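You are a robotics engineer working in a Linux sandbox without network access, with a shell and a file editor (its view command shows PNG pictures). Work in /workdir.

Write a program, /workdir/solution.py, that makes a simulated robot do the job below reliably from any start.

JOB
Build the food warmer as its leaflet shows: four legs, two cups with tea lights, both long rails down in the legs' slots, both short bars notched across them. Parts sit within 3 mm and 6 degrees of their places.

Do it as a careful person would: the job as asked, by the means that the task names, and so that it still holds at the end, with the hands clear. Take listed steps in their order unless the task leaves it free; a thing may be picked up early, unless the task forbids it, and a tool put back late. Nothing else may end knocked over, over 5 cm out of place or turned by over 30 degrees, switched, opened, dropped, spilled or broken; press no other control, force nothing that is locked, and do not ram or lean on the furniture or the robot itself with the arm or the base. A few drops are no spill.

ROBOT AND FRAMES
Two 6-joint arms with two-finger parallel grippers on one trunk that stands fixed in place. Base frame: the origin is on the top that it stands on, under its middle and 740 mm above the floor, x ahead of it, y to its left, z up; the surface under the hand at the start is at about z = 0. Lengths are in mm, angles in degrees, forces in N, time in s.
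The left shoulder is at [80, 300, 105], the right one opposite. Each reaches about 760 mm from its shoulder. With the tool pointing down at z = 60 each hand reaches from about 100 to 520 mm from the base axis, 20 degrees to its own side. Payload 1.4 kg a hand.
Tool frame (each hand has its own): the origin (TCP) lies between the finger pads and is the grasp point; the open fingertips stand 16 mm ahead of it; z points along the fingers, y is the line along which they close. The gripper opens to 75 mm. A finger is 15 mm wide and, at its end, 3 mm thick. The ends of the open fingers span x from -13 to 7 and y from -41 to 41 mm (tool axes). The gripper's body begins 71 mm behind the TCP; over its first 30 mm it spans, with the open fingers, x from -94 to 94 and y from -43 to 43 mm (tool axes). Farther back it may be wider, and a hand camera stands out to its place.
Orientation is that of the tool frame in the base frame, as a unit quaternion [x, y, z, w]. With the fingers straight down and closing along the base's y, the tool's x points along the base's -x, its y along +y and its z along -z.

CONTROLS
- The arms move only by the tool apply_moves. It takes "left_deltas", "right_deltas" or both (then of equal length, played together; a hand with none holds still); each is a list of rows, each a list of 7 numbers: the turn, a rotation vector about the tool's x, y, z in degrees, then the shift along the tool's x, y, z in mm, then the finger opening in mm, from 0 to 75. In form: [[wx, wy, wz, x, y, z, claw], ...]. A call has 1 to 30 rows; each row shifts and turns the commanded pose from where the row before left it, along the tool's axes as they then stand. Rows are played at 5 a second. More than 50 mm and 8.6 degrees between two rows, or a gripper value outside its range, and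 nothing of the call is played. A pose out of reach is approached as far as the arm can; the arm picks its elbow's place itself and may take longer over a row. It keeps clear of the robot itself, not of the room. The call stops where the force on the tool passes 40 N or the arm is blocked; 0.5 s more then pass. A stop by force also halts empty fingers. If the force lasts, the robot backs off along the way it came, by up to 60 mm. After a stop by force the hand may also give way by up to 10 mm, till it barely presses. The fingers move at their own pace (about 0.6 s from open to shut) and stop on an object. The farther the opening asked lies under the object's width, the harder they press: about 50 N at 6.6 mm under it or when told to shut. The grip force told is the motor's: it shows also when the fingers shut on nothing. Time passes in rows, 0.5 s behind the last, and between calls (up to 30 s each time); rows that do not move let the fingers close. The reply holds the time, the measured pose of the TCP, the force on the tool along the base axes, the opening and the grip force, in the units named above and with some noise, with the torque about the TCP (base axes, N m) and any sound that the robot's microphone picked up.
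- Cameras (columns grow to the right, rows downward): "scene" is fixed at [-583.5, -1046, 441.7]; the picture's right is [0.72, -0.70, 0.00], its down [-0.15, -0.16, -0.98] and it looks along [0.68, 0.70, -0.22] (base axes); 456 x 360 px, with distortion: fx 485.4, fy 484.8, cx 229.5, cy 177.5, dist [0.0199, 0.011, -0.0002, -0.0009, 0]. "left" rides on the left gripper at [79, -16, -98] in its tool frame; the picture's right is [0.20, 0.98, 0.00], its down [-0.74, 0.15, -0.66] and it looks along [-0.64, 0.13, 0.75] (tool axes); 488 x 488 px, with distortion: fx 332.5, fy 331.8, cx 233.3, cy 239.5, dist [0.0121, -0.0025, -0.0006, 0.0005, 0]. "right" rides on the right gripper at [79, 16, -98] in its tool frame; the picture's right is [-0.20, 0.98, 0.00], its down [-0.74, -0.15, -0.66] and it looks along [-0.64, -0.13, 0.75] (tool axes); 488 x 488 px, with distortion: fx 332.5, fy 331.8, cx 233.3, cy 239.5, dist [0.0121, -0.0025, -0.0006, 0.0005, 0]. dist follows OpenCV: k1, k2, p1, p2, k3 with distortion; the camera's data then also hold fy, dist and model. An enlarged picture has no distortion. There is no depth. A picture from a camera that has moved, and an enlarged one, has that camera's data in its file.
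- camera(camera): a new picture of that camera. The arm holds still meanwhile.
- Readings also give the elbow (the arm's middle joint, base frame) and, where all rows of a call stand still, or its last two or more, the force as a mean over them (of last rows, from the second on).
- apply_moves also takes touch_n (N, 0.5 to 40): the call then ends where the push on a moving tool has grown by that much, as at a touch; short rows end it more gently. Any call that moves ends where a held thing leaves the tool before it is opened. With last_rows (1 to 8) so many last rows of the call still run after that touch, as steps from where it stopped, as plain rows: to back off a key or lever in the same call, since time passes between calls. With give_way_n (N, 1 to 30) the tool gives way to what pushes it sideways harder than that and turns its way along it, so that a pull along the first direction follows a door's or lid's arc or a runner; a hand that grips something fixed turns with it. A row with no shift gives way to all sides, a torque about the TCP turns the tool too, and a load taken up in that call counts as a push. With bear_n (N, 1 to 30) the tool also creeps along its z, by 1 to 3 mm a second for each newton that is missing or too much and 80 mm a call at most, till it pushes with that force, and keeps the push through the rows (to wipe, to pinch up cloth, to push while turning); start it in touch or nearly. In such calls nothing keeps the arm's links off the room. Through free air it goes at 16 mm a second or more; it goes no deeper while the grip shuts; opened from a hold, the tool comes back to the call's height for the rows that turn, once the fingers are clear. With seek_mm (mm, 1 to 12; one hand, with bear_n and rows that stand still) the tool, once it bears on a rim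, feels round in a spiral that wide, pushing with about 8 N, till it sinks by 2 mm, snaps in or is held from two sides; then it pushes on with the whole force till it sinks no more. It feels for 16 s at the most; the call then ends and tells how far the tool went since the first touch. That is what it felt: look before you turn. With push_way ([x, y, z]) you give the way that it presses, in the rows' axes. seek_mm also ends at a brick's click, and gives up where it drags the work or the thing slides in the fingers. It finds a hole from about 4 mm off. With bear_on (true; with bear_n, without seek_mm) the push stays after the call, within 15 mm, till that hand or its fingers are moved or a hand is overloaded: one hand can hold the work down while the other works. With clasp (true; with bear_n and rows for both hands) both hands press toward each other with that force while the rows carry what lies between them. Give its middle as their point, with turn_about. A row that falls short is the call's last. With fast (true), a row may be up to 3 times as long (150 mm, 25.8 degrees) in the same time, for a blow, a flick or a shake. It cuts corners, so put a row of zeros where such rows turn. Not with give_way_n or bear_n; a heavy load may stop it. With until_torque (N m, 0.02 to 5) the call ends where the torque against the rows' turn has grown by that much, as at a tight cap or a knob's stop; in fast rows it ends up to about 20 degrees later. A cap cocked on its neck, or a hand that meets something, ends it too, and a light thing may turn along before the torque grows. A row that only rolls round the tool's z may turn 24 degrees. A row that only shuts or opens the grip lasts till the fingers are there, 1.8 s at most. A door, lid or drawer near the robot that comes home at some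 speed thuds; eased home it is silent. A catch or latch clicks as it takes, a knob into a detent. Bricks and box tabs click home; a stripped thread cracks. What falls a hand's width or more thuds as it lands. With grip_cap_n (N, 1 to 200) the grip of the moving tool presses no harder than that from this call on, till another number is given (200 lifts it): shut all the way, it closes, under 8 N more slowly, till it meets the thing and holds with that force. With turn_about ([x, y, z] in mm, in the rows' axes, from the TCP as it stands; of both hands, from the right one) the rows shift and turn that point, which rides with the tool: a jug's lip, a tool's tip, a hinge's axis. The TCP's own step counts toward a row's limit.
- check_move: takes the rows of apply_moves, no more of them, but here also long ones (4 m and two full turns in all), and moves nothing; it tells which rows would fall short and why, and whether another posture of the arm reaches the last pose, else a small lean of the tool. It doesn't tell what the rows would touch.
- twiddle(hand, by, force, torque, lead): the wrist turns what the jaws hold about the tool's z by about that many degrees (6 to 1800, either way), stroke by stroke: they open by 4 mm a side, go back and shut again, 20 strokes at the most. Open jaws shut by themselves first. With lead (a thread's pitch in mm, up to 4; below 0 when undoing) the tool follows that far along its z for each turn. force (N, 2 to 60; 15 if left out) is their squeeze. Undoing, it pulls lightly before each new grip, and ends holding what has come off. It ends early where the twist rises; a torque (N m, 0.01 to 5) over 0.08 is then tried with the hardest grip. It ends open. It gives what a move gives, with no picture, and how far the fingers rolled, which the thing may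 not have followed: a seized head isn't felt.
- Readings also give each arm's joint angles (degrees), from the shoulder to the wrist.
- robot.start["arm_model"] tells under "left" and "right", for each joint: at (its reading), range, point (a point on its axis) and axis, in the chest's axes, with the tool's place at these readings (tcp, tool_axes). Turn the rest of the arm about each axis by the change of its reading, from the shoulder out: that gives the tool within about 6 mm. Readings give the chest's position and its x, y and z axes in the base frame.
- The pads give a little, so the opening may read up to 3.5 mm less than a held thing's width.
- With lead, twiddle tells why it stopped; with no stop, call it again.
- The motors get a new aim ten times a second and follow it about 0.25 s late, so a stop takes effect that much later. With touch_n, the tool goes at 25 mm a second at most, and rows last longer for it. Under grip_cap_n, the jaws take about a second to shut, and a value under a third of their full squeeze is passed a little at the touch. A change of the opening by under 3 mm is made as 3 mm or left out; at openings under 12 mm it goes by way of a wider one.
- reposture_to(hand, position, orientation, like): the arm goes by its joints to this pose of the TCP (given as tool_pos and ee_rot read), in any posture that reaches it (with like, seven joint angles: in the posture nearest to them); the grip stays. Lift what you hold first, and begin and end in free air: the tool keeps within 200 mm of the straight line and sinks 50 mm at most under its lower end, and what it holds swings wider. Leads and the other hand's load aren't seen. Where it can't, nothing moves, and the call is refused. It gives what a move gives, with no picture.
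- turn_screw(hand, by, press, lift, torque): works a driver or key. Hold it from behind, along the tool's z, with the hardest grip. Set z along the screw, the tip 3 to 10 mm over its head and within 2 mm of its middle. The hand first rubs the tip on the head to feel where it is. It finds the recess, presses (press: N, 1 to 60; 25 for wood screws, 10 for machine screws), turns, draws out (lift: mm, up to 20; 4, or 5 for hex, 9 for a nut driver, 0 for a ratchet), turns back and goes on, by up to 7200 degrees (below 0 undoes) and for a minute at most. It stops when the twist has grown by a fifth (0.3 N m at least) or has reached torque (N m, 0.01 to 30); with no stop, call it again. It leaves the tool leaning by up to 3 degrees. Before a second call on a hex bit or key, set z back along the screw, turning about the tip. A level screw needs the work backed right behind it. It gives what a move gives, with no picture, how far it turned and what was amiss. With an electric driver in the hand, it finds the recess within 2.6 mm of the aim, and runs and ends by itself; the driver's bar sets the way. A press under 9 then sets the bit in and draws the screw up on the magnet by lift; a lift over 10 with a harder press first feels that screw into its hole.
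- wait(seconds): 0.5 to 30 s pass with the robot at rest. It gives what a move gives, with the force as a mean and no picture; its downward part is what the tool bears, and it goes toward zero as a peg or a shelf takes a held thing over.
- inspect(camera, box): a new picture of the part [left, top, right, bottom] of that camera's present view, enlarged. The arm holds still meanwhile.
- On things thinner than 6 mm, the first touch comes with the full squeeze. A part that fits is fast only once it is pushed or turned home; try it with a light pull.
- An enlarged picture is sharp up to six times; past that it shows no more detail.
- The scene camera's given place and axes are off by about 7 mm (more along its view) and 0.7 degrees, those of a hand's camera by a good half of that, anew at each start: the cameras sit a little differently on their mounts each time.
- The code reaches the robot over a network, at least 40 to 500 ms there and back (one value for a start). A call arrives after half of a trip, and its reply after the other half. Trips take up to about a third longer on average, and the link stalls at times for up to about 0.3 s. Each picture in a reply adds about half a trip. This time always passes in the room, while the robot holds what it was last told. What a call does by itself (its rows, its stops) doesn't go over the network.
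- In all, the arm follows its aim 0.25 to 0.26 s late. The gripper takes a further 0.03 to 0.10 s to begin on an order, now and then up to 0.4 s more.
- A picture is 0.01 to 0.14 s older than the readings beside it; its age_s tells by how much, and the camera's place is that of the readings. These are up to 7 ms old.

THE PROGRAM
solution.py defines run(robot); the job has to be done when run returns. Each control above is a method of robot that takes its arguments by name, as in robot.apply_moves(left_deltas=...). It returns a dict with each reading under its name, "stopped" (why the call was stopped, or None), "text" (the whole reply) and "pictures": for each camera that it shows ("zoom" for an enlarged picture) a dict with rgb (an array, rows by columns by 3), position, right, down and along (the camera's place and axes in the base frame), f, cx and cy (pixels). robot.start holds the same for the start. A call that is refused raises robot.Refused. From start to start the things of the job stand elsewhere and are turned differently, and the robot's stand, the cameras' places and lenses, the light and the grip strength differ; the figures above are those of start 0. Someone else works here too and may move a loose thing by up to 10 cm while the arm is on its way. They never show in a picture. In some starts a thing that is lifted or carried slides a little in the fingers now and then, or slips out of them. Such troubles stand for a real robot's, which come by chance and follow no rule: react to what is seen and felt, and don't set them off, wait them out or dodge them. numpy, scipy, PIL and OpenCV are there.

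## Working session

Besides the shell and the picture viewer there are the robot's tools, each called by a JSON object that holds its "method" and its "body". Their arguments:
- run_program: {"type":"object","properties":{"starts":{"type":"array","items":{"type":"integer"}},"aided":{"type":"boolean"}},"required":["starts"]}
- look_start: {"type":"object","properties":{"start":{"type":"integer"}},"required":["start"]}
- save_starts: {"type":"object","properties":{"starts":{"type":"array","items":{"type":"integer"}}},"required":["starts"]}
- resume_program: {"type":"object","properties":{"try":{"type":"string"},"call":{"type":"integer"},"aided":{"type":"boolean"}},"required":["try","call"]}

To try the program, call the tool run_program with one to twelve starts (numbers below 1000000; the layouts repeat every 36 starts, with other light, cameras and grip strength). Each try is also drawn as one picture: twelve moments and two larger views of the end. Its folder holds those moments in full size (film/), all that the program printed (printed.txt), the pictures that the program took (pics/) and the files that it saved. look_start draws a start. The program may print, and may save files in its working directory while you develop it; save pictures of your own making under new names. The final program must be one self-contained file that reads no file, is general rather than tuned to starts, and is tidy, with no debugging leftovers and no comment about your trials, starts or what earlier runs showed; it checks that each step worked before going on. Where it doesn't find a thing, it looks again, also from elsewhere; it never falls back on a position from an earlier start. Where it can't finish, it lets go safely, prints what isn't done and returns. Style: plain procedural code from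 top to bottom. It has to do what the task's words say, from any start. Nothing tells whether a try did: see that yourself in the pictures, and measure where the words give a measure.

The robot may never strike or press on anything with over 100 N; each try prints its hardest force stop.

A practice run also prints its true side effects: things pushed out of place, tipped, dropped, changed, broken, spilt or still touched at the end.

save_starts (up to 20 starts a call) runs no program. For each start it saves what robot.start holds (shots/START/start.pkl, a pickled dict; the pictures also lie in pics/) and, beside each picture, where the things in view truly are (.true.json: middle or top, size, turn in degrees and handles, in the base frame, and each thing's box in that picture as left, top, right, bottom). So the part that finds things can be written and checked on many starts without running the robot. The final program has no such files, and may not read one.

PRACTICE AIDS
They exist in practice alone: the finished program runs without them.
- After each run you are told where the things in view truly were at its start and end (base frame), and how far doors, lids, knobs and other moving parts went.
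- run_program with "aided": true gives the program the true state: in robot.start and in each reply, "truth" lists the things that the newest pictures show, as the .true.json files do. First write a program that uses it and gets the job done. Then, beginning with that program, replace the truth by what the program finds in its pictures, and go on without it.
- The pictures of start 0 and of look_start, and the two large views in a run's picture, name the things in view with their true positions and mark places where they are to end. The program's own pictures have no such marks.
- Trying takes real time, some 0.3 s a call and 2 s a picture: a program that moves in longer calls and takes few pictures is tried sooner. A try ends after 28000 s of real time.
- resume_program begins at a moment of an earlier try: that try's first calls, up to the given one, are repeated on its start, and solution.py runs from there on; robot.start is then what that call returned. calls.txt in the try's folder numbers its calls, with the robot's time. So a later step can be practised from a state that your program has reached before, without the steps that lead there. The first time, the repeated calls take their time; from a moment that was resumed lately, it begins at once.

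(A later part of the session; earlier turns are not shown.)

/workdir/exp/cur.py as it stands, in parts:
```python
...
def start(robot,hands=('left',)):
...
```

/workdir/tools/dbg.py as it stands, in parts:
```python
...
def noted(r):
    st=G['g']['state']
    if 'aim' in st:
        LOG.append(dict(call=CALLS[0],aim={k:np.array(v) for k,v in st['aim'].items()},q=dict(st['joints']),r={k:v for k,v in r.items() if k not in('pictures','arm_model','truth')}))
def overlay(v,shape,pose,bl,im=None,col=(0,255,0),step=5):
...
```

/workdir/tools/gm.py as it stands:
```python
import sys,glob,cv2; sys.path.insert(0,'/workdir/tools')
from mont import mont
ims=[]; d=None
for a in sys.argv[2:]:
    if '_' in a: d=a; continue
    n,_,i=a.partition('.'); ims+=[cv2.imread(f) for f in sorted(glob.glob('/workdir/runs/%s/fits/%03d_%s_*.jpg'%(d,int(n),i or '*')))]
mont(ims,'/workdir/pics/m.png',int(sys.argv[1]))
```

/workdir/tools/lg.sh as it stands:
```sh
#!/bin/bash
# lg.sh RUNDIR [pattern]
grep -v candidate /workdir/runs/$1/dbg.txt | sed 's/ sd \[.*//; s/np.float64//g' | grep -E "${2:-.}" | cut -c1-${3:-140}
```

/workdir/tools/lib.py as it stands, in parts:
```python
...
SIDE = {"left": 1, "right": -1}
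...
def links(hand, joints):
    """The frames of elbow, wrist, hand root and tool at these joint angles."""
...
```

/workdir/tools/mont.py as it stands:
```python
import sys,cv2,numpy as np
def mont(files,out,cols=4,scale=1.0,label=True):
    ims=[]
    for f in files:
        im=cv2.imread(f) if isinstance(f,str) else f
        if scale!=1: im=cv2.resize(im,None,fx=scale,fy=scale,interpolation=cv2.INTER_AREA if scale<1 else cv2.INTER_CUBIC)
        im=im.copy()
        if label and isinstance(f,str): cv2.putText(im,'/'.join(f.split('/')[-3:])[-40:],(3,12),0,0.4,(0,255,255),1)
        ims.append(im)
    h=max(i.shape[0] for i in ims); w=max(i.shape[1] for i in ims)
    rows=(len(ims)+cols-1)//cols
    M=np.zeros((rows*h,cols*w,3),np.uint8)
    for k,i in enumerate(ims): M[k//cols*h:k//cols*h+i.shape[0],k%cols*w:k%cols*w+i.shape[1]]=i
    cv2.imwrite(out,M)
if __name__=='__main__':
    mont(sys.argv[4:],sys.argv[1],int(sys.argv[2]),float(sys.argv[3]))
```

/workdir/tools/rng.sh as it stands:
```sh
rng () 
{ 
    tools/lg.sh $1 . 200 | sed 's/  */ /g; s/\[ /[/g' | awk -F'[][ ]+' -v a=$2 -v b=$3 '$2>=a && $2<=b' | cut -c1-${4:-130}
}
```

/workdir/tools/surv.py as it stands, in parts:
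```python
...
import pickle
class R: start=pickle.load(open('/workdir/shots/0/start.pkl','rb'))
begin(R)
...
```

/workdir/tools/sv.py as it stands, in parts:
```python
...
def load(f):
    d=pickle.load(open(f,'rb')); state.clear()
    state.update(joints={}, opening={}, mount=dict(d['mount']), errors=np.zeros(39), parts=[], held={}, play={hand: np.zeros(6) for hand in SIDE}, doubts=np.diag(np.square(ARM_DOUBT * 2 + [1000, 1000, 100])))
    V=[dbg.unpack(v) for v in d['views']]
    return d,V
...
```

```bash
cd /workdir && source tools/rng.sh; rng 022_start6 440 480 | cut -c1-220; tools/lg.sh 022_start10 "TROUBLE" 200
```

```text
[443 732s] settle 8 [0.52 -0.46 -0.19 0.01 -0.06 -0.05]
[445 734s] fit 243 rail share 0.76 off [0.04 -0.06 -0.13 -0.34 0.04 -0.04]
[445 734s] fit 244 warmer share 0.55 off [-0.51 0.02 0.49 0.14 -0.09 0.09]
[445 734s] hover [-0.98 0.45 -0.05 -0.04 0.23 0.23]
[446 736s] stroke [-0.61 -0.35 14.25 -0.07 0.19 0.11]
[447 738s] stroke [-0.62 -0.44 3.1 0.96 1.13 0.12]
[448 740s] down 0 [2.03 -0.39 0.63 -0.2 -0.68 0.08]
[449 742s] down 0 [1.04 -0.26 -1.26 -0.13 -0.4 -0.07]
[451 746s] fit 245 rail share 0.76 off [-0.82 0. 0.1 -0.35 0.48 -0.18]
[451 746s] fit 246 warmer share 0.55 off [0.67 -0.21 -0.28 -0.02 -0.12 -0.01]
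[451 746s] PASSED rail 14 height -0.38 [1.3 -0.23 -0.45 -0.27 0.04 -0.13]
[457 754s] fit 247 warmer share 0.63 off [0.52 -0.79 0. -0.1 -0.23 -0.08]
[457 754s] fit 248 rail share 0.77 off [0.38 2.02 -0.02 4.31 0. -0.07]
[457 755s] fit 249 rail share 0.77 off [0.98 2.01 -3.48 4.41 -0.17 -0.08]
[457 755s] CHECK rail 0.77 [0.25 2.31 -0.02 4.31 0. -0.08] free 0.77 [0.85 2.29 0.52 4.41 -0.17 -0.09]
[457 755s] travel right gap 30 0 1 0 [48.27 33.85 -38.27 74.92 -16.95 46.89]
[460 760s] fit 250 warmer share 0.78 off [-0.63 1.14 -0.39 0.2 0.19 -0.05]
[460 760s] fit 251 rail share 0.84 off [-0.6 -0.08 -0.16 1.15 0.06 -0.07]
[460 761s] fit 252 rail share 0.85 off [-0.18 -0.76 0.26 -1. -0.37 0.07]
[460 761s] CHECK rail 0.84 [-0.73 0.21 -0.16 1.15 0.06 -0.09] free 0.85 [-0.74 0.27 -0.23 0.14 -1.72 179.93]
[460 761s] CK 460 placed 9 held []
[460 761s] jobs rail []
[460 764s] detours [('right', (16.3)), ('right', (16.1)), ('right', (15.9)), ('right', (16.3)), ('right', (15.8)), ('right', (13.2
[460 764s] travel right gap 30 0 1 9 [6.51 19.67 11.05 47.93 11.85 -69.2 ]
[463 771s] fit 253 rail share 0.67 off [3.41 -3.94 0.31 0.08 0.27 2.33]
[464 772s] fit 254 rail share 0.62 off [-0.56 0.76 -0.23 0.39 -0.15 -0.33]
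[464 772s] sight 0.62 rail(453,-235) e[1. -5. -4.] y-1 t83
[466 774s] fit 255 rail share 0.68 off [-0.16 0.04 0.11 0.48 0.15 0.04]
[467 776s] fit 256 rail share 0.66 off [-0.52 0.58 -0.13 -0.2 -0.16 -0.28]
[467 776s] sight 0.66 rail(452,-236) e[0. -6. -3.] y-1 t84
[468 777s] settle 1 [0.5 0.67 0.44 -0.08 0.21 0.02]
[474 784s] TROUBLE something is in the way of the right hand
[474 784s] CK 474 placed 9 held []
[474 784s] jobs rail []
[474 784s] detours []
[474 784s] TROUBLE no rail is within reach
[474 784s] CK 474 placed 9 held []
[474 784s] jobs rail []
[474 784s] detours []
[474 784s] TROUBLE no rail is within reach
[474 784s] CK 474 placed 9 held []
[474 784s] jobs rail []
[474 784s] detours []
[474 784s] TROUBLE no rail is within reach
[474 784s] CK 474 placed 9 held []
[474 784s] jobs rail []
[474 784s] detours []
[474 784s] TROUBLE no rail is within reach
[474 784s] CK 474 placed 9 held []
[474 784s] jobs rail []
[474 784s] detours []
[474 784s] TROUBLE no rail is within reach
[474 784s] CK 474 placed 9 held []
[474 784s] jobs rail []
[474 784s] detours []
[474 784s] TROUBLE no rail is within reach
[474 784s] CK 474 placed 9 held []
[474 784s] jobs rail []
[474 784s] detours []
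[474 784s] TROUBLE no rail is within reach
[474 784s] CK 474 placed 9 held []
[474 784s] jobs rail []
[474 784s] detours []
[474 784s] TROUBLE no rail is within reach
[474 784s] CK 474 placed 9 held []
[474 784s] jobs rail []
[474 784s] detours []
[474 784s] TROUBLE no rail is within reach
[474 784s] CK 474 placed 9 held []
[474 785s] jobs rail []
[474 785s] detours []
[474 785s] TROUBLE no rail is within reach
[474 785s] CK 474 placed 9 held []
[474 785s] jobs rail []
[474 785s] detours []
[474 785s] TROUBLE no rail is within reach
[474 785s] CK 474 placed 9 held []
[474 785s] jobs rail []
[474 785s] detours []
[474 785s] TROUBLE no rail is within reach
[474 785s] CK 474 placed 9 held []
[474 785s] jobs rail []
[474 785s] detours []
[474 785s] TROUBLE no rail is within reach
[474 785s] CK 474 placed 9 held []
[474 785s] jobs rail []
[474 785s] detours []
[474 785s] TROUBLE no rail is within reach
[474 785s] CK 474 placed 9 held []
[474 785s] jobs rail []
[474 785s] detours []
[474 785s] TROUBLE no rail is within reach
[474 785s] CK 474 placed 9 held []
[474 785s] jobs rail []
[474 785s] detours []
[474 785s] TROUBLE no rail is within reach
[474 785s] CK 474 placed 9 held []
[474 785s] jobs rail []
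[474 785s] detours []
[474 785s] TROUBLE no rail is within reach
[474 785s] CK 474 placed 9 held []
[474 785s] jobs rail []
[474 785s] detours []
[474 785s] TROUBLE no rail is within reach
[474 785s] CK 474 placed 9 held []
[474 785s] jobs rail []
[474 785s] detours []
[474 785s] TROUBLE no rail is within reach
[474 785s] CK 474 placed 9 held []
[474 785s] jobs rail []
[474 785s] detours []
[474 785s] TROUBLE no rail is within reach
[474 785s] CK 474 placed 9 held []
[474 785s] jobs rail []
[474 785s] detours []
[474 785s] TROUBLE no rail is within reach
[474 785s] CK 474 placed 9 held []
[474 785s] jobs rail []
[474 785s] detours []
[474 785s] TROUBLE no rail is within reach
[474 785s] CK 474 placed 9 held []
[474 785s] jobs rail []
[474 785s] detours []
[474 785s] TROUBLE no rail is within reach
[474 785s] travel right gap 30 10 1 0 [-60. -36. 8. 81. 24. 108.]
[559  920s] TROUBLE the right arm did not get through: it fell short
[565  930s] TROUBLE the right arm did not get through: it fell short
[566  931s] TROUBLE the right arm did not get through: it fell short
[567  931s] TROUBLE the right arm did not get through: it fell short
[574  941s] TROUBLE the right arm did not get through: it fell short
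[580  952s] TROUBLE the right arm did not get through: it fell short
[584  959s] TROUBLE the right arm did not get through: it fell short
[590  968s] TROUBLE the right arm did not get through: it fell short
[599  982s] TROUBLE the left arm did not get through: it fell short
```

```bash
cd /workdir && python tools/gm.py 3 022_start6 253 254.1 256.1 && python - <<'E'
import pickle,numpy as np
np.set_printoptions(precision=2,suppress=True,linewidth=170)
for s,c in (('6','0460'),('14','0508')):
    d=pickle.load(open(f'runs/022_start{s}/ck/{c}.pkl','rb'))
    for t in d['truth']:
        if 'rail' in t['name'] or 'bar' in t['name']: print(s,{k:v for k,v in t.items() if k not in('box',)})
    for p in d['state']['parts']:
        if 'place' not in p: print(p['kind'],p['pose'][:3])
E
```

```text
6 {'name': 'long steel rail', 'centre': [382.0, -205.0, 20.0], 'size': [224.0, 6.0, 24.0], 'yaw': -103.0, 'tilt': 0, 'foot_top_z': [8.0, 32.0]}
6 {'name': 'long steel rail', 'centre': [385.0, 39.0, 138.0], 'size': [224.0, 6.0, 24.0], 'yaw': -89.0, 'tilt': 2, 'foot_top_z': [123.0, 153.0]}
6 {'name': 'long steel rail', 'centre': [391.0, 36.0, 110.0], 'size': [224.0, 6.0, 24.0], 'yaw': -90.0, 'tilt': 1, 'foot_top_z': [97.0, 123.0]}
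6 {'name': 'long steel rail', 'centre': [390.0, 36.0, 114.0], 'size': [224.0, 6.0, 24.0], 'yaw': -89.0, 'tilt': 1, 'foot_top_z': [100.0, 128.0]}
6 {'name': 'long steel rail', 'centre': [390.0, 39.0, 94.0], 'size': [224.0, 6.0, 24.0], 'yaw': -90.0, 'tilt': 0, 'foot_top_z': [82.0, 106.0]}
6 {'name': 'short copper bar', 'centre': [303.0, -187.0, 20.0], 'size': [160.0, 6.0, 24.0], 'yaw': -103.0, 'tilt': 0, 'foot_top_z': [8.0, 32.0]}
6 {'name': 'long steel rail', 'centre': [452.0, -230.0, 3.0], 'size': [224.0, 6.0, 24.0], 'yaw': 79.0, 'tilt': 90, 'foot_top_z': [0.0, 6.0]}
6 {'name': 'short copper bar', 'centre': [185.0, -161.0, 12.0], 'size': [160.0, 6.0, 24.0], 'yaw': 96.0, 'tilt': 0, 'foot_top_z': [0.0, 24.0]}
6 {'name': 'bar rack', 'centre': [362.0, -200.0, 9.0], 'size': [80.0, 160.0, 18.0], 'yaw': -103.0, 'tilt': 0, 'foot_top_z': [0.0, 18.0]}
rail [[   0.21   -0.12    0.97  439.9 ]
 [   0.98    0.04   -0.2  -235.62]
 [  -0.01    0.99    0.12    1.09]]
bar [[   0.25   -0.97   -0.01  302.34]
 [   0.97    0.25    0.01 -193.29]
 [  -0.01   -0.01    1.      5.85]]
bar [[  -0.09   -1.      0.03  183.29]
 [   1.     -0.09    0.01 -162.51]
 [  -0.      0.03    1.      1.93]]
14 {'name': 'long steel rail', 'centre': [365.0, -266.0, 20.0], 'size': [224.0, 6.0, 24.0], 'yaw': -94.0, 'tilt': 0, 'foot_top_z': [8.0, 32.0]}
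14 {'name': 'long steel rail', 'centre': [361.0, 9.0, 136.0], 'size': [224.0, 6.0, 24.0], 'yaw': 90.0, 'tilt': 4, 'foot_top_z': [118.0, 154.0]}
14 {'name': 'long steel rail', 'centre': [363.0, 11.0, 113.0], 'size': [224.0, 6.0, 24.0], 'yaw': 90.0, 'tilt': 2, 'foot_top_z': [98.0, 127.0]}
14 {'name': 'long steel rail', 'centre': [364.0, 12.0, 94.0], 'size': [224.0, 6.0, 24.0], 'yaw': 90.0, 'tilt': 0, 'foot_top_z': [82.0, 106.0]}
14 {'name': 'short copper bar', 'centre': [162.0, -195.0, 12.0], 'size': [160.0, 6.0, 24.0], 'yaw': 106.0, 'tilt': 0, 'foot_top_z': [0.0, 24.0]}
14 {'name': 'long steel rail', 'centre': [449.0, -245.0, 7.0], 'size': [224.0, 6.0, 24.0], 'yaw': -104.0, 'tilt': 112, 'foot_top_z': [0.0, 14.0]}
14 {'name': 'short copper bar', 'centre': [325.0, -263.0, 20.0], 'size': [160.0, 6.0, 24.0], 'yaw': -94.0, 'tilt': 0, 'foot_top_z': [8.0, 32.0]}
14 {'name': 'bar rack', 'centre': [345.0, -265.0, 9.0], 'size': [80.0, 160.0, 18.0], 'yaw': -94.0, 'tilt': 0, 'foot_top_z': [0.0, 18.0]}
rail [[   0.25    0.35    0.9   431.68]
 [   0.97   -0.1    -0.23 -248.64]
 [   0.01    0.93   -0.37    9.81]]
bar [[   0.09   -1.     -0.02  317.71]
 [   1.      0.09    0.   -269.07]
 [  -0.     -0.02    1.      4.43]]
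bar [[  -0.26   -0.97    0.    154.99]
 [   0.97   -0.26   -0.01 -196.22]
 [   0.01    0.      1.      2.64]]
```

View /workdir/pics/m.png

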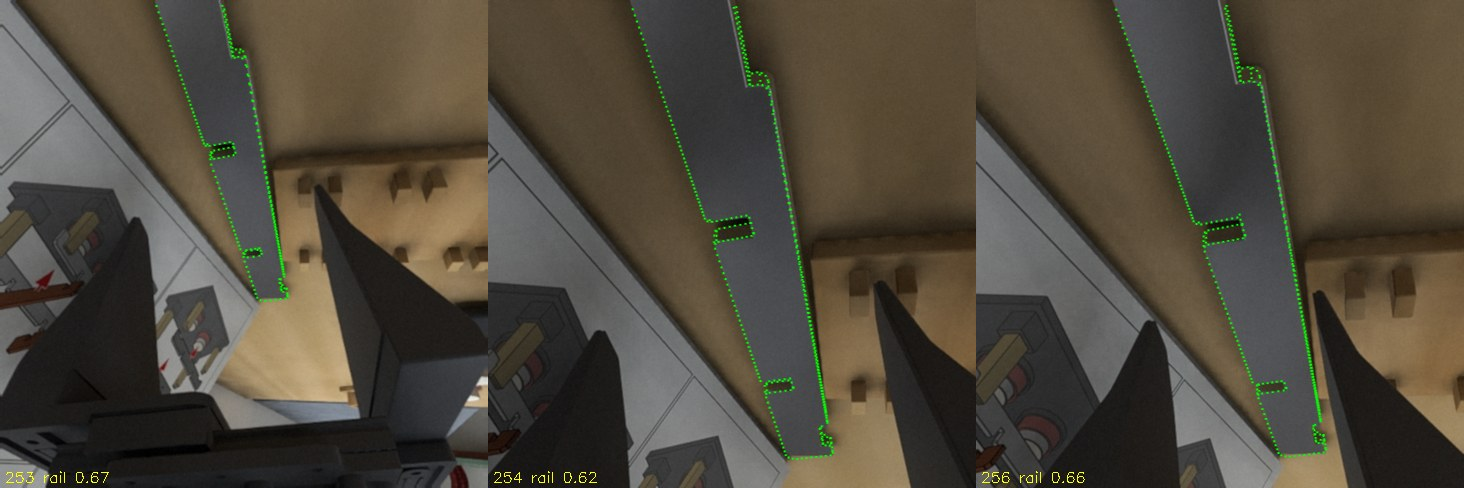

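```bash
cd /workdir && ls shots/0 shots/0/pics; python - <<'E'
import json,glob,numpy as np
for s in range(40):
    T={}
    for f in glob.glob(f'shots/{s}/pics/*.true.json'):
        d=json.load(open(f)); d=d if isinstance(d,list) else d.get('things',d)
        for t in d: T[(t['name'],tuple(t.get('centre',t.get('top',[]))))]=t
    out=[]
    for t in T.values():
        n=t['name']
        if t.get('tilt',0)>4 and 'leaflet' not in n: out.append(f"{n}{t['centre']} y{t['yaw']} t{t['tilt']}")
    cnt={}
    for t in T.values(): cnt[t['name'].split()[-1]]=cnt.get(t['name'].split()[-1],0)+1
    print(s,{k:v for k,v in cnt.items() if k in('rail','bar','leg','cup','light')},out)
E
```

```text
shots/0:
pics
start.pkl

shots/0/pics:
000_left.json
000_left.png
000_left.true.json
000_right.json
000_right.png
000_right.true.json
000_scene.json
000_scene.png
000_scene.true.json
0 {'leg': 4, 'rail': 2, 'bar': 2, 'cup': 2, 'light': 2} []
1 {'leg': 4, 'rail': 2, 'bar': 2, 'cup': 2, 'light': 2} []
2 {'leg': 4, 'rail': 2, 'bar': 2, 'cup': 2, 'light': 2} ['white nozzle[311.0, -386.0, 28.0] y-90.0 t90']
3 {'leg': 4, 'rail': 2, 'bar': 2, 'cup': 2, 'light': 2} []
4 {'leg': 4, 'rail': 2, 'bar': 2, 'cup': 2, 'light': 2} []
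5 {'leg': 4, 'rail': 2, 'bar': 2, 'cup': 2, 'light': 2} ['white nozzle[311.0, -386.0, 28.0] y-90.0 t90']
6 {'leg': 4, 'rail': 2, 'bar': 2, 'cup': 1, 'light': 2} ['long steel rail[452.0, -230.0, 3.0] y79.0 t90', 'white nozzle[311.0, -486.0, 28.0] y-90.0 t90']
7 {'leg': 4, 'rail': 2, 'bar': 2, 'cup': 2, 'light': 2} []
8 {'leg': 4, 'rail': 2, 'bar': 2, 'cup': 2, 'light': 2} []
9 {'leg': 4, 'rail': 2, 'bar': 2, 'cup': 2, 'light': 2} ['white nozzle[311.0, -386.0, 28.0] y-90.0 t90']
10 {'leg': 4, 'rail': 2, 'bar': 2, 'cup': 2, 'light': 2} []
11 {'leg': 4, 'rail': 2, 'bar': 2, 'cup': 2, 'light': 2} ['white nozzle[311.0, -286.0, 28.0] y-90.0 t90']
12 {'leg': 4, 'rail': 2, 'bar': 2, 'cup': 2, 'light': 2} []
13 {'leg': 4, 'rail': 2, 'bar': 2, 'light': 2, 'cup': 1} []
14 {'leg': 4, 'rail': 2, 'bar': 2, 'cup': 1, 'light': 2} ['long steel rail[449.0, -245.0, 7.0] y-104.0 t112', 'white nozzle[311.0, -486.0, 28.0] y-90.0 t90']
15 {'leg': 4, 'rail': 2, 'bar': 2, 'cup': 2, 'light': 2} ['white nozzle[311.0, -386.0, 28.0] y-90.0 t90']
16 {'leg': 4, 'rail': 2, 'bar': 2, 'cup': 2, 'light': 2} []
17 {'leg': 4, 'rail': 2, 'bar': 2, 'light': 2, 'cup': 1} ['white nozzle[311.0, -486.0, 28.0] y-90.0 t90']
18 {'leg': 4, 'rail': 2, 'bar': 2, 'cup': 2, 'light': 2} []
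19 {'leg': 4, 'rail': 2, 'bar': 2, 'cup': 2, 'light': 2} []
20 {'leg': 4, 'rail': 2, 'bar': 2, 'light': 2, 'cup': 1} ['white nozzle[311.0, -286.0, 28.0] y-90.0 t90']
21 {'leg': 4, 'rail': 2, 'bar': 2, 'cup': 1, 'light': 2} ['white nozzle[311.0, -386.0, 28.0] y-90.0 t90']
22 {'leg': 4, 'rail': 2, 'bar': 2, 'cup': 2, 'light': 2} []
23 {'leg': 4, 'rail': 2, 'bar': 2, 'cup': 2, 'light': 2} []
24 {'leg': 4, 'rail': 2, 'bar': 2, 'cup': 2, 'light': 2} ['white nozzle[311.0, -386.0, 28.0] y-90.0 t90']
25 {'leg': 4, 'rail': 2, 'bar': 2, 'cup': 2, 'light': 2} []
26 {'leg': 4, 'rail': 2, 'bar': 2, 'cup': 2, 'light': 2} ['white nozzle[311.0, -386.0, 28.0] y-90.0 t90']
27 {'leg': 4, 'rail': 2, 'bar': 2, 'cup': 2, 'light': 2} []
28 {'leg': 4, 'rail': 2, 'bar': 2, 'cup': 1, 'light': 1} ['white nozzle[311.0, -486.0, 28.0] y-90.0 t90']
29 {'leg': 4, 'rail': 2, 'bar': 2, 'cup': 2, 'light': 2} []
30 {'leg': 4, 'rail': 2, 'bar': 2, 'cup': 2, 'light': 2} ['white nozzle[311.0, -286.0, 28.0] y-90.0 t90']
31 {'leg': 4, 'rail': 2, 'bar': 2, 'cup': 2, 'light': 2} ['white nozzle[261.0, -336.0, 28.0] y-90.0 t90']
32 {'leg': 4, 'rail': 2, 'bar': 2, 'cup': 2, 'light': 2} []
33 {'leg': 4, 'rail': 2, 'bar': 2, 'cup': 2, 'light': 2} []
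34 {'leg': 4, 'rail': 2, 'bar': 2, 'cup': 2, 'light': 2} ['white nozzle[311.0, -386.0, 28.0] y-90.0 t90']
35 {'leg': 4, 'rail': 2, 'bar': 2, 'light': 2, 'cup': 1} ['white nozzle[311.0, -486.0, 28.0] y-90.0 t90']
36 {'leg': 4, 'rail': 2, 'bar': 2, 'cup': 2, 'light': 2} []
37 {'leg': 4, 'rail': 2, 'bar': 2, 'cup': 1, 'light': 2} ['white nozzle[311.0, -486.0, 28.0] y-90.0 t90']
38 {'leg': 4, 'rail': 2, 'bar': 2, 'cup': 2, 'light': 1} ['white nozzle[311.0, -386.0, 28.0] y-90.0 t90']
39 {'leg': 4, 'rail': 2, 'bar': 2, 'cup': 2, 'light': 2} []
```

```bash
cd /workdir && grep -l "left the tool" runs/*/calls.txt runs/*/dbg.txt runs/*/printed.txt 2>/dev/null; for d in runs/01[5-9]_* runs/02*; do [ -f $d/dbg.txt ] && echo $d grips $(grep -c gripped $d/dbg.txt) slid $(grep -c SLID $d/dbg.txt) slip $(grep -c "left the tool" $d/dbg.txt) moved $(grep -c "no longer" $d/dbg.txt); done; tools/lg.sh 022_start7 "SLID|TROUBLE" 170;  tools/lg.sh 022_start14 "SLID|TROUBLE" 170 | uniq | head -20; head -5 runs/022_start7/calls.txt
```

```text
runs/020_start7/dbg.txt
runs/021_start10/dbg.txt
runs/022_start7/dbg.txt
runs/020_start7/printed.txt
runs/021_start10/printed.txt
runs/022_start7/printed.txt
runs/019_start0 grips 0 slid 0 slip 0 moved 0
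runs/019_start22 grips 0 slid 0 slip 0 moved 0
runs/019_start26 grips 0 slid 0 slip 0 moved 0
runs/019_start32 grips 0 slid 0 slip 0 moved 0
runs/019_start4 grips 0 slid 0 slip 0 moved 0
runs/019_start6 grips 0 slid 0 slip 0 moved 0
runs/020_start0 grips 4 slid 0 slip 0 moved 4
runs/020_start10 grips 8 slid 0 slip 0 moved 3
runs/020_start3 grips 4 slid 0 slip 0 moved 0
runs/020_start7 grips 5 slid 0 slip 1 moved 3
runs/021_start0 grips 15 slid 0 slip 0 moved 4
runs/021_start10 grips 16 slid 0 slip 1 moved 0
runs/021_start3 grips 17 slid 0 slip 0 moved 0
runs/021_start7 grips 8 slid 0 slip 0 moved 1
runs/022_start0 grips 12 slid 0 slip 0 moved 0
runs/022_start10 grips 12 slid 1 slip 0 moved 0
runs/022_start14 grips 10 slid 0 slip 0 moved 1
runs/022_start3 grips 12 slid 3 slip 0 moved 0
runs/022_start6 grips 9 slid 0 slip 0 moved 0
runs/022_start7 grips 14 slid 0 slip 1 moved 0
[198  381s] TROUBLE a light does not sit in its place
[644 1125s] TROUBLE the left arm did not get through: stopped in row 10 (left hand): the held thing left the tool; the commanded pose is now the measured one
[187  340s] TROUBLE a light is no longer where it was
[395  674s] TROUBLE a leg does not sit in its place
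[508  877s] TROUBLE no rail is within reach
[508  878s] TROUBLE no rail is within reach
1 1.9 s apply_moves
2 7.0 s apply_moves
3 8.0 s reposture_to
4 9.9 s apply_moves
5 15.2 s apply_moves
```

```bash
cd /workdir && source tools/rng.sh; rng 022_start7 632 690 150| grep -v " fit \|settle" | head -50; for d in 020_start7 021_start10; do n=$(grep "left the tool" runs/$d/dbg.txt | sed 's/^\[ *//; s/ .*//'); echo == $d $n; rng $d $((n-8)) $((n+1)) 150 | grep -v " fit "; done; tools/lg.sh 022_start3 "SLID" 170;  tools/lg.sh 022_start10 "SLID" 170
```

```text
[632 1112s] sight 0.73 bar(262,-271) e[0. -0. 1.] y1 t1
[641 1120s] gripped bar 17.60
[644 1125s] TROUBLE the left arm did not get through: stopped in row 10 (left hand): the held thing left the tool; the commanded pose is now the measu
[644 1125s] CK 644 placed 11 held []
[644 1125s] travel left gap 30 16 1 0 [60. -36. 8. 81. -24. -108.]
[648 1132s] jobs bar [('left', 10, (4.7))]
[648 1132s] travel left gap 30 0 1 2 [-71.97 39.45 -28.43 38.84 2.05 1.33]
[653 1140s] sight 0.72 bar(260,-263) e[-4. -3. 2.] y0 t1
[656 1144s] sight 0.72 bar(258,-262) e[-6. -2. 1.] y0 t1
[660 1148s] gripped bar 5.40
[661 1151s] CK 661 placed 11 held [('left', 'bar')]
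[661 1151s] travel left gap 30 15 1 0 [-51.05 -0.08 4.78 57.68 27.54 -42.25]
[672 1172s] hover [0.69 0.77 0.56 -0.12 -0.4 0.28]
[673 1174s] stroke [0.38 1.08 16.71 0.7 0.34 0.22]
[674 1176s] down 0 [-0.2 -0.63 10.41 -0.37 -0.26 0. ]
[675 1179s] down 0 [-0.05 -0.22 -1. 0.19 0.43 0.04]
[677 1183s] PASSED bar 24 height -0.26 [1.61 -0.31 -0.58 -0.11 0.29 0.04]
[683 1193s] CHECK bar 0.77 [0.6 0.37 -0.14 -0.12 -0. 0.38] free 0.79 [-2.48 0.17 -1.84 -0.4 0.16 -179.66]
[683 1193s] travel left gap 30 0 1 0 [-33.9 -4.95 10.76 58.76 -19.41 76.97]
[686 1200s] CHECK bar 0.84 [0.57 1.02 -0.39 2.95 0.03 0.24] free 0.85 [0.66 1.21 -0.58 2.87 0.21 0.45]
[686 1200s] travel left gap 30 0 1 0 [60. -36. 8. 81. -24. -108.]
== 020_start7 462
[462 927s] TROUBLE the right arm was stopped: stopped in row 6 (right hand): the held thing left the tool; the commanded pose is now the measured one
[462 927s] travel left gap 30 0 1 0 [60. -36. 8. 81. -24. -108.]
== 021_start10 867
[860 987s] settle 2 [-0.01 -0.02 0.54 -0.2 -0.02 0.05]
[865 990s] settle 4 [-0.22 -0.15 -0.43 0.04 -0.18 -0.17]
[866 991s] gripped rail 5.60 55.80
[867 994s] TROUBLE the left arm did not get through: stopped in row 10 (left hand): the held thing left the tool; the commanded pose is now the measur
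[867 994s] CK 867 placed 8 held [('left', 'rail')]
[867 994s] travel left gap 30 0 1 0 [60. -36. 8. 81. -24. -108.]
[374  635s] SLID leg 0.61 [-0.82  0.12  2.78  0.17  0.61  0.42]
[378  644s] SLID leg 0.61 [-1.32  0.22  3.55  0.24  0.86  0.44]
[383  656s] SLID leg 0.62 [-1.23  0.21  2.36 -0.18 -0.86  0.13]
[116  246s] SLID cup 0.77 [ 1.11  0.11  0.85 -0.14  0.47 -0.  ]
```

```bash
cd /workdir && source tools/rng.sh; rng 022_start7 618 662 150 | head -40
```

```text
[620 1088s] fit 315 warmer share 0.54 off [-1.05 -0.32 -0.97 0.48 0.34 -0.27]
[620 1089s] fit 316 warmer share 0.64 off [-2.03 2.26 -1.05 2.27 0.42 -0.23]
[620 1090s] fit 317 bar share 0.84 off [-0.49 -0.27 -0.34 1.57 0.27 -1.23]
[620 1090s] fit 318 bar share 0.91 off [-0.54 -1.16 -0.42 -1.23 0.6 0.16]
[620 1090s] CHECK bar 0.84 [-0.04 -0.25 -0.34 1.57 0.28 -0.93] free 0.91 [0.73 -0.25 -0.34 -3.29 2.6 -179.49]
[620 1090s] travel left gap 30 0 1 3 [-4.99 9.82 19.49 57.54 -63.17 -54.4 ]
[624 1098s] fit 319 warmer share 0.59 off [0.76 0.69 -1.15 0.35 -0.06 0.03]
[624 1098s] fit 320 bar share 0.87 off [0.01 0.4 -0.23 2.4 -0.02 -0.24]
[624 1099s] fit 321 bar share 0.88 off [0.55 0.7 -0.29 -0.21 0.39 -0.22]
[624 1099s] CHECK bar 0.87 [0.45 0.42 -0.23 2.4 -0.02 0.06] free 0.88 [0.44 0.72 -0.56 0.09 3.62 -179.95]
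[624 1099s] CK 624 placed 11 held []
[624 1099s] jobs bar [('left', 10, (3.7))]
[624 1099s] travel left gap 30 5 1 16 [-71.67 37.28 -24.26 37.83 0.35 0.78]
[628 1107s] fit 322 bar share 0.76 off [3.34 4.24 5.12 1.2 -0.52 0.07]
[629 1108s] fit 323 bar share 0.77 off [-0.84 -0.1 1.88 0.35 -0.69 -0.03]
[629 1108s] sight 0.77 bar(262,-273) e[0. -2. 3.] y1 t1
[631 1111s] fit 324 bar share 0.74 off [-2.37 0.46 -1.02 0.2 0.47 0.16]
[632 1112s] fit 325 bar share 0.73 off [0.85 0.18 -0.44 -0.07 -0.32 0. ]
[632 1112s] sight 0.73 bar(262,-271) e[0. -0. 1.] y1 t1
[635 1115s] settle 3 [0.18 -0.31 0.38 -0.25 -0.05 0.11]
[640 1119s] settle 4 [-0.53 -0.01 -0.73 0.11 0.16 -0.01]
[641 1120s] gripped bar 17.60
[644 1125s] TROUBLE the left arm did not get through: stopped in row 10 (left hand): the held thing left the tool; the commanded pose is now the measu
[644 1125s] CK 644 placed 11 held []
[644 1125s] travel left gap 30 16 1 0 [60. -36. 8. 81. -24. -108.]
[648 1132s] jobs bar [('left', 10, (4.7))]
[648 1132s] travel left gap 30 0 1 2 [-71.97 39.45 -28.43 38.84 2.05 1.33]
[652 1139s] fit 326 bar share 0.76 off [-8.44 0.49 1. 0.12 -0.18 -2.31]
[653 1140s] fit 327 bar share 0.72 off [0.12 -0. -0.04 -0.24 -0.21 -0.04]
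[653 1140s] sight 0.72 bar(260,-263) e[-4. -3. 2.] y0 t1
[655 1142s] fit 328 bar share 0.75 off [-1.91 -1.5 -1.04 -0.08 0.42 -0.08]
[656 1144s] fit 329 bar share 0.72 off [0.24 -0.01 -0.15 -0.15 -0.08 -0.02]
[656 1144s] sight 0.72 bar(258,-262) e[-6. -2. 1.] y0 t1
[657 1145s] settle 1 [-0.03 -0.56 -0.46 -0.24 0.03 0.09]
[659 1147s] settle 1 [-0.15 -0.3 0.45 0.35 -0.03 -0.12]
[660 1148s] gripped bar 5.40
[661 1151s] CK 661 placed 11 held [('left', 'bar')]
[661 1151s] travel left gap 30 15 1 0 [-51.05 -0.08 4.78 57.68 27.54 -42.25]
```

```bash
cd /workdir && python tools/gm.py 3 022_start7 322 325.1 329.1; sed -n 640,646p runs/022_start7/calls.txt
```

```text
640 1214.4 s apply_moves
641 1216.7 s apply_moves
642 1218.0 s apply_moves
643 1219.6 s apply_moves
644 1223.0 s apply_moves
645 1227.6 s apply_moves
646 1234.4 s apply_moves
```

View /workdir/pics/m.png

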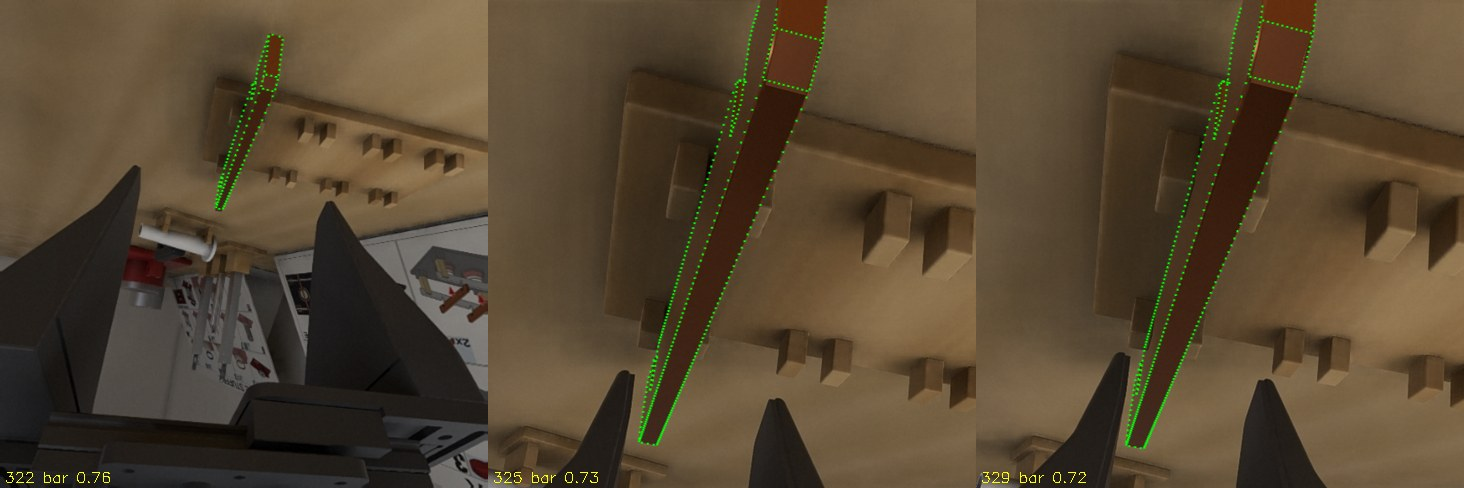

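```bash
cd /workdir && cat > /tmp/f.py <<'E'
import pickle,glob,sys,numpy as np
sys.path.insert(0,'/workdir/tools'); from lib import *
np.set_printoptions(precision=2,suppress=True,linewidth=170)
for run in sorted(glob.glob('runs/022_*')):
    d=pickle.load(open(run+'/log.pkl','rb')); L=d['led']
    calls={e['call']:e for e in d['log']}
    for hand in SIDE:
        rows=[]
        for e in L:
            if e['hand']!=hand or not e['free']: continue
            q=e['q']; moved=np.abs(q+e['play']-e['start']); want=np.abs(e['end']-e['start'])
            el,wr,ro,to=links(hand,q); sh=np.array([60,300*SIDE[hand]])
            r=lambda p:norm(p[:2,3]-sh)-20
            rows.append((e['aim']-q,e['way'],moved,want,r(el),r(wr),r(to)))
        if len(rows)<30: continue
        for j in (1,2):
            out=[]
            for w in (1,-1):
                S=[(x[0][j],0.3*x[4]+0.35*x[5]+0.35*x[6] if j==1 else 0.5*(x[5]+x[6])-x[4]) for x in rows if x[1][j]==w and x[2][j]>0.15 and x[3][j]>0.1]
                S=np.array(S)
                if len(S)<8: out.append('-'); continue
                p=np.polyfit(S[:,1]-250,S[:,0],1); res=S[:,0]-np.polyval(p,S[:,1]-250)
                out.append('w%+d n%3d @250 %5.2f /100mm %5.2f sd %.2f arm %3.0f..%3.0f'%(w,len(S),p[1],p[0]*100,res.std(),S[:,1].min(),S[:,1].max()))
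            print(run[-7:],hand[0],'j%d'%(j+1),' | '.join(out))
E
python /tmp/f.py
```

```text
_start0 l j2 w+1 n 38 @250  0.91 /100mm  0.31 sd 0.25 arm 118..391 | w-1 n 21 @250 -2.08 /100mm -0.58 sd 0.26 arm 146..368
_start0 l j3 w+1 n 25 @250  0.74 /100mm  0.01 sd 0.38 arm  76..282 | -
_start0 r j2 w+1 n  8 @250  0.95 /100mm  0.33 sd 0.26 arm 120..202 | -
_start0 r j3 w+1 n  8 @250  1.10 /100mm  0.20 sd 0.22 arm 106..249 | -
start10 l j2 w+1 n 52 @250  0.68 /100mm  0.14 sd 0.42 arm 126..413 | w-1 n 22 @250 -2.55 /100mm -0.83 sd 0.71 arm 119..413
start10 l j3 w+1 n 31 @250  1.43 /100mm  0.31 sd 0.61 arm -18..316 | -
start14 l j2 w+1 n 33 @250  1.11 /100mm  0.28 sd 0.28 arm 111..375 | w-1 n 14 @250 -2.01 /100mm -0.58 sd 0.26 arm 111..351
start14 l j3 w+1 n 20 @250  0.80 /100mm  0.02 sd 0.32 arm -88..275 | -
_start3 l j2 w+1 n 36 @250  1.17 /100mm  0.30 sd 0.25 arm 156..382 | w-1 n 14 @250 -1.58 /100mm -0.45 sd 0.37 arm 164..358
_start3 l j3 w+1 n 23 @250  0.50 /100mm  0.48 sd 0.33 arm 235..273 | -
_start3 r j2 w+1 n 13 @250  1.06 /100mm  0.20 sd 0.19 arm 122..232 | w-1 n 15 @250 -1.91 /100mm -1.00 sd 0.18 arm 123..324
_start3 r j3 w+1 n  9 @250  0.61 /100mm -0.14 sd 0.20 arm  37..272 | -
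_start6 l j2 w+1 n 27 @250  0.86 /100mm  0.20 sd 0.31 arm 105..385 | w-1 n 13 @250 -1.75 /100mm -0.47 sd 0.63 arm 113..384
_start6 l j3 w+1 n 18 @250  0.65 /100mm -0.12 sd 0.46 arm  12..281 | -
_start6 r j2 w+1 n 15 @250  1.96 /100mm -0.50 sd 1.12 arm 207..339 | -
_start6 r j3 - | -
_start7 l j2 w+1 n 44 @250  1.17 /100mm  0.28 sd 0.24 arm 141..417 | w-1 n 23 @250 -1.86 /100mm -0.36 sd 0.36 arm 144..415
_start7 l j3 w+1 n 24 @250  0.64 /100mm -0.22 sd 0.52 arm 177..313 | w-1 n  8 @250 -1.89 /100mm  0.49 sd 0.24 arm 265..314
_start7 r j2 w+1 n 15 @250  1.26 /100mm -0.08 sd 0.29 arm 183..376 | w-1 n 11 @250 -1.79 /100mm -0.83 sd 0.48 arm 178..353
_start7 r j3 w+1 n  9 @250  0.79 /100mm -1.43 sd 0.28 arm 241..276 | -
```

```bash
cd /workdir && cat > /tmp/f.py <<'E'
import pickle,glob,sys,numpy as np
sys.path.insert(0,'/workdir/tools'); from lib import *
np.set_printoptions(precision=2,suppress=True,linewidth=170)
d=pickle.load(open('runs/022_start10/log.pkl','rb'))
for e in d['log']:
    if e['call'] in (559,597,598,599): print(e['call'],e['aim']['left'],e['q']['left'],e['aim']['right'],e['q']['right'],e['r']['text'][:330].replace('\n',' | '))
s=pickle.load(open('shots/0/start.pkl','rb')); print([j['range'] for j in s['arm_model']['left']['joints']] if 'joints' in s['arm_model']['left'] else s['arm_model']['left'])
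R={(j,w):[] for j in range(6) for w in (1,-1)}
for run in sorted(glob.glob('runs/022_*')):
    for e in pickle.load(open(run+'/log.pkl','rb'))['led']:
        if not e['free']: continue
        moved=np.abs(e['q']+e['play']-e['start']); want=np.abs(e['end']-e['start'])
        for j in range(6):
            if e['way'][j] and moved[j]>0.15 and want[j]>0.1: R[j,int(e['way'][j])].append((e['aim']-e['q'])[j])
for k,v in R.items(): print(k,len(v),np.percentile(v,[10,50,90]))
E
python /tmp/f.py; source tools/rng.sh; rng 022_start10 590 600 | grep -v " fit "
```

```text
559 [  60.  -36.    8.   81.  -24. -108.] [  59.85  -36.16    8.24   80.01  -23.26 -108.64] [ -1.05 -51.36  33.27  89.06  23.11 -88.95] [  2.32 -48.2   30.32  86.79  19.52 -80.34] time: 914.1 | left_tool_pos: [246.8, 414.6, 328.6] | left_ee_rot: [0.915, -0.158, 0.305, -0.211] | left_wrist_force: [0.3, -0.5, -1.0] | left_ft_torque: [0.07, -0.03, 0.07] | left_opening: 74.6 | left_gripper_force: 0.0 | left_joint angles: [-59.8, -36.2, 0.0, 98.3, 80.0, 66.8, 108.7] | left_elbow: [-7.9, 182.1, 318.0] | right_tool_pos: [178.6, -
599 [-76.24  51.52 -36.41  40.36 -11.35  13.82] [-75.88  48.59 -33.4   41.53 -12.63  14.5 ] [-60. -36.   8.  81.  24. 108.] [-59.57 -35.45   8.83  79.87  22.8  108.7 ] time: 1027.4 | left_tool_pos: [173.1, -254.7, 50.4] | left_ee_rot: [0.698, 0.649, -0.236, 0.191] | left_wrist_force: [-2.0, 8.9, -0.7] | left_ft_torque: [0.11, 0.06, -0.04] | left_opening: 25.8 | left_gripper_force: 0.1 | left_joint angles: [75.9, 48.6, 0.0, 56.6, 41.6, 77.4, -14.5] | left_elbow: [113.2, 88.9, 280.1] | left hand out of reach, app
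{'at': [0.64, 24.75, 0.0, 76.41, 78.52, 88.78, 0.96], 'range': [[-148.0, 173.0], [-88.0, 118.0], [0.0, 0.0], [2.0, 175.0], [-88.0, 88.0], [2.0, 178.0], [-118.0, 118.0]], 'point': [[60.0, 300.0, -40.9], [80.0, 299.8, 0.0], [80.0, 299.8, 0.0], [190.5, 298.5, 239.8], [442.5, 295.7, 251.2], [482.4, 295.2, 177.4], [443.1, 294.9, 141.9]], 'axis': [[0.0, 0.0, -1.0], [0.0112, 0.9999, 0.0], [0.0, 0.0, 0.0], [0.0112, 0.9999, 0.0], [0.0112, 0.9999, 0.0], [0.9999, -0.0112, 0.0056], [-0.0053, 0.0213, 0.9998]], 'slides': [False, False, False, False, False, False, False], 'tcp': [399.8, 291.9, 10.7], 'tool_axes': [[-1.0, -0.0054, -0.0052], [-0.0053, 0.9998, -0.0214], [0.0053, -0.0213, -0.9998]]}
(0, 1) 71 [0.23 0.45 0.73]
(0, -1) 76 [-0.73 -0.47 -0.24]
(1, 1) 286 [0.46 0.99 1.54]
(1, -1) 150 [-3.01 -1.96 -0.93]
(2, 1) 181 [0.26 0.81 1.27]
(2, -1) 42 [-2.23 -1.44 -0.6 ]
(3, 1) 99 [0.49 1.03 1.44]
(3, -1) 316 [-2.12 -1.32 -0.79]
(4, 1) 169 [0.76 1.04 1.37]
(4, -1) 154 [-1.36 -1.04 -0.68]
(5, 1) 239 [0.48 0.74 1.03]
(5, -1) 224 [-1.01 -0.7  -0.46]
[590 968s] TROUBLE the right arm did not get through: it fell short
[590 968s] CK 590 placed 11 held []
[590 968s] travel right gap 30 4 1 0 [-60. -36. 8. 81. 24. 108.]
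[594 973s] jobs bar [('left', 11, (10.9))]
[594 973s] travel left gap 30 0 1 0 [-74.3 38.48 -25.62 44.28 -13.72 15.59]
[598 980s] sight 0.80 bar(182,-255) e[8. 2. -2.] y0 t1
[599 982s] TROUBLE the left arm did not get through: it fell short
[599 982s] CK 599 placed 11 held []
[599 982s] travel left gap 30 3 1 0 [60. -36. 8. 81. -24. -108.]
```

```bash
cd /workdir && cat > /tmp/f.py <<'E'
import pickle,glob,sys,numpy as np
sys.path.insert(0,'/workdir/tools'); from lib import *
np.set_printoptions(precision=2,suppress=True,linewidth=170)
d=pickle.load(open('runs/022_start10/log.pkl','rb'))
for e in d['log']:
    t=e['r']['text']
    if 'out of reach' in t: i=t.index('out of reach'); print(e['call'],t[i-12:i+330].replace('\n',' | '))
    if e['call'] in (559,599):
        for h in SIDE: print(h,e['aim'][h],e['q'][h]); 
        h='left' if e['call']==599 else 'right'
        print([f[:3,3] for f in links(h,e['q'][h])]); print([f[:3,3] for f in links(h,e['aim'][h])])
E
python /tmp/f.py
```

```text
559  | right hand out of reach, approached as far as the arm can: row 16 (row 16: joint 4 at its end (1 is at the shoulder); short by 8.0 mm and 4.0 degrees) | right joints allow a turn about the tool's z of: [90.0, 0.0] | chest position: [0.1, -0.0, 105.1] | chest axes: [[1.0, 0.0, 0.0], [0.0, 1.0, 0.0], [0.0, 0.0, 1.0]]
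left [  60.  -36.    8.   81.  -24. -108.] [  59.85  -36.16    8.24   80.01  -23.26 -108.64]
right [ -1.05 -51.36  33.27  89.06  23.11 -88.95] [  2.32 -48.2   30.32  86.79  19.52 -80.34]
[array([-116.66, -307.15,  280.97]), array([  97.92, -298.47,  413.27]), array([ 124.52, -297.39,  344.23]), array([ 178.6, -280.5,  181.8])]
[array([-126.17, -296.59,  269.86]), array([  88.07, -300.51,  402.95]), array([ 112.18, -300.96,  332.99]), array([ 167.36, -277.16,  171.81])]
565  | right hand out of reach, approached as far as the arm can: row 2 (row 2: joint 4 at its end (1 is at the shoulder); short by 9.0 mm and 3.0 degrees) | right joints allow a turn about the tool's z of: [130.0, 0.0] | chest position: [0.1, -0.0, 105.1] | chest axes: [[1.0, 0.0, 0.0], [0.0, 1.0, 0.0], [0.0, 0.0, 1.0]]
566  | right hand out of reach, approached as far as the arm can: row 2 (row 2: joint 4 at its end (1 is at the shoulder); short by 17.0 mm and 4.0 degrees) | right joints allow a turn about the tool's z of: [110.0, 0.0] | chest position: [0.1, -0.0, 105.1] | chest axes: [[1.0, 0.0, 0.0], [0.0, 1.0, 0.0], [0.0, 0.0, 1.0]]
567  | right hand out of reach, approached as far as the arm can: row 2 (row 2: joint 4 at its end (1 is at the shoulder); short by 9.0 mm and 2.0 degrees) | right joints allow a turn about the tool's z of: [70.0, -10.0] | chest position: [0.1, -0.0, 105.1] | chest axes: [[1.0, 0.0, 0.0], [0.0, 1.0, 0.0], [0.0, 0.0, 1.0]]
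574  | right hand out of reach, approached as far as the arm can: row 2 (row 2: joint 4 at its end (1 is at the shoulder); short by 9.0 mm and 3.0 degrees) | right joints allow a turn about the tool's z of: [140.0, 0.0] | chest position: [0.1, -0.0, 105.1] | chest axes: [[1.0, 0.0, 0.0], [0.0, 1.0, 0.0], [0.0, 0.0, 1.0]]
580  | right hand out of reach, approached as far as the arm can: row 2 (row 2: joint 4 at its end (1 is at the shoulder); short by 2.0 mm and 8.0 degrees) | right joints allow a turn about the tool's z of: [80.0, -10.0] | chest position: [0.1, -0.0, 105.1] | chest axes: [[1.0, 0.0, 0.0], [0.0, 1.0, 0.0], [0.0, 0.0, 1.0]]
584  | right hand out of reach, approached as far as the arm can: row 30 (row 30: joint 4 at its end (1 is at the shoulder); short by 1.0 mm and 4.0 degrees) | right joints allow a turn about the tool's z of: [40.0, -10.0] | chest position: [0.1, -0.0, 105.1] | chest axes: [[1.0, 0.0, 0.0], [0.0, 1.0, 0.0], [0.0, 0.0, 1.0]]
590  | right hand out of reach, approached as far as the arm can: row 5 (row 5: the arm would meet the robot's body; short by 12.0 mm and 4.0 degrees) | right joints allow a turn about the tool's z of: [60.0, 0.0] | chest position: [0.1, -0.0, 105.1] | chest axes: [[1.0, 0.0, 0.0], [0.0, 1.0, 0.0], [0.0, 0.0, 1.0]]
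599 ] | left hand out of reach, approached as far as the arm can: row 7 (row 7: the arm would meet the other arm; short by 5.0 mm and 0.0 degrees) | right_tool_pos: [248.3, -417.5, 322.7] | right_ee_rot: [0.919, 0.157, 0.299, 0.203] | right_wrist_force: [1.5, 1.5, -1.9] | right_ft_torque: [-0.07, -0.01, -0.04] | right_opening: 75.0 | right_gripper_force: 0.0
left [-76.24  51.52 -36.41  40.36 -11.35  13.82] [-75.88  48.59 -33.4   41.53 -12.63  14.5 ]
right [-60. -36.   8.  81.  24. 108.] [-59.57 -35.45   8.83  79.87  22.8  108.7 ]
[array([113.18,  88.58, 279.61]), array([ 174.69, -155.97,  273.31]), array([ 184.59, -195.35,  211.45]), array([ 173.1, -254.7,   50.4])]
[array([113.91,  79.83, 269.26]), array([ 173.88, -165.1 ,  263.31]), array([ 183.85, -205.84,  202.34]), array([ 175.95, -267.87,   42.08])]
```

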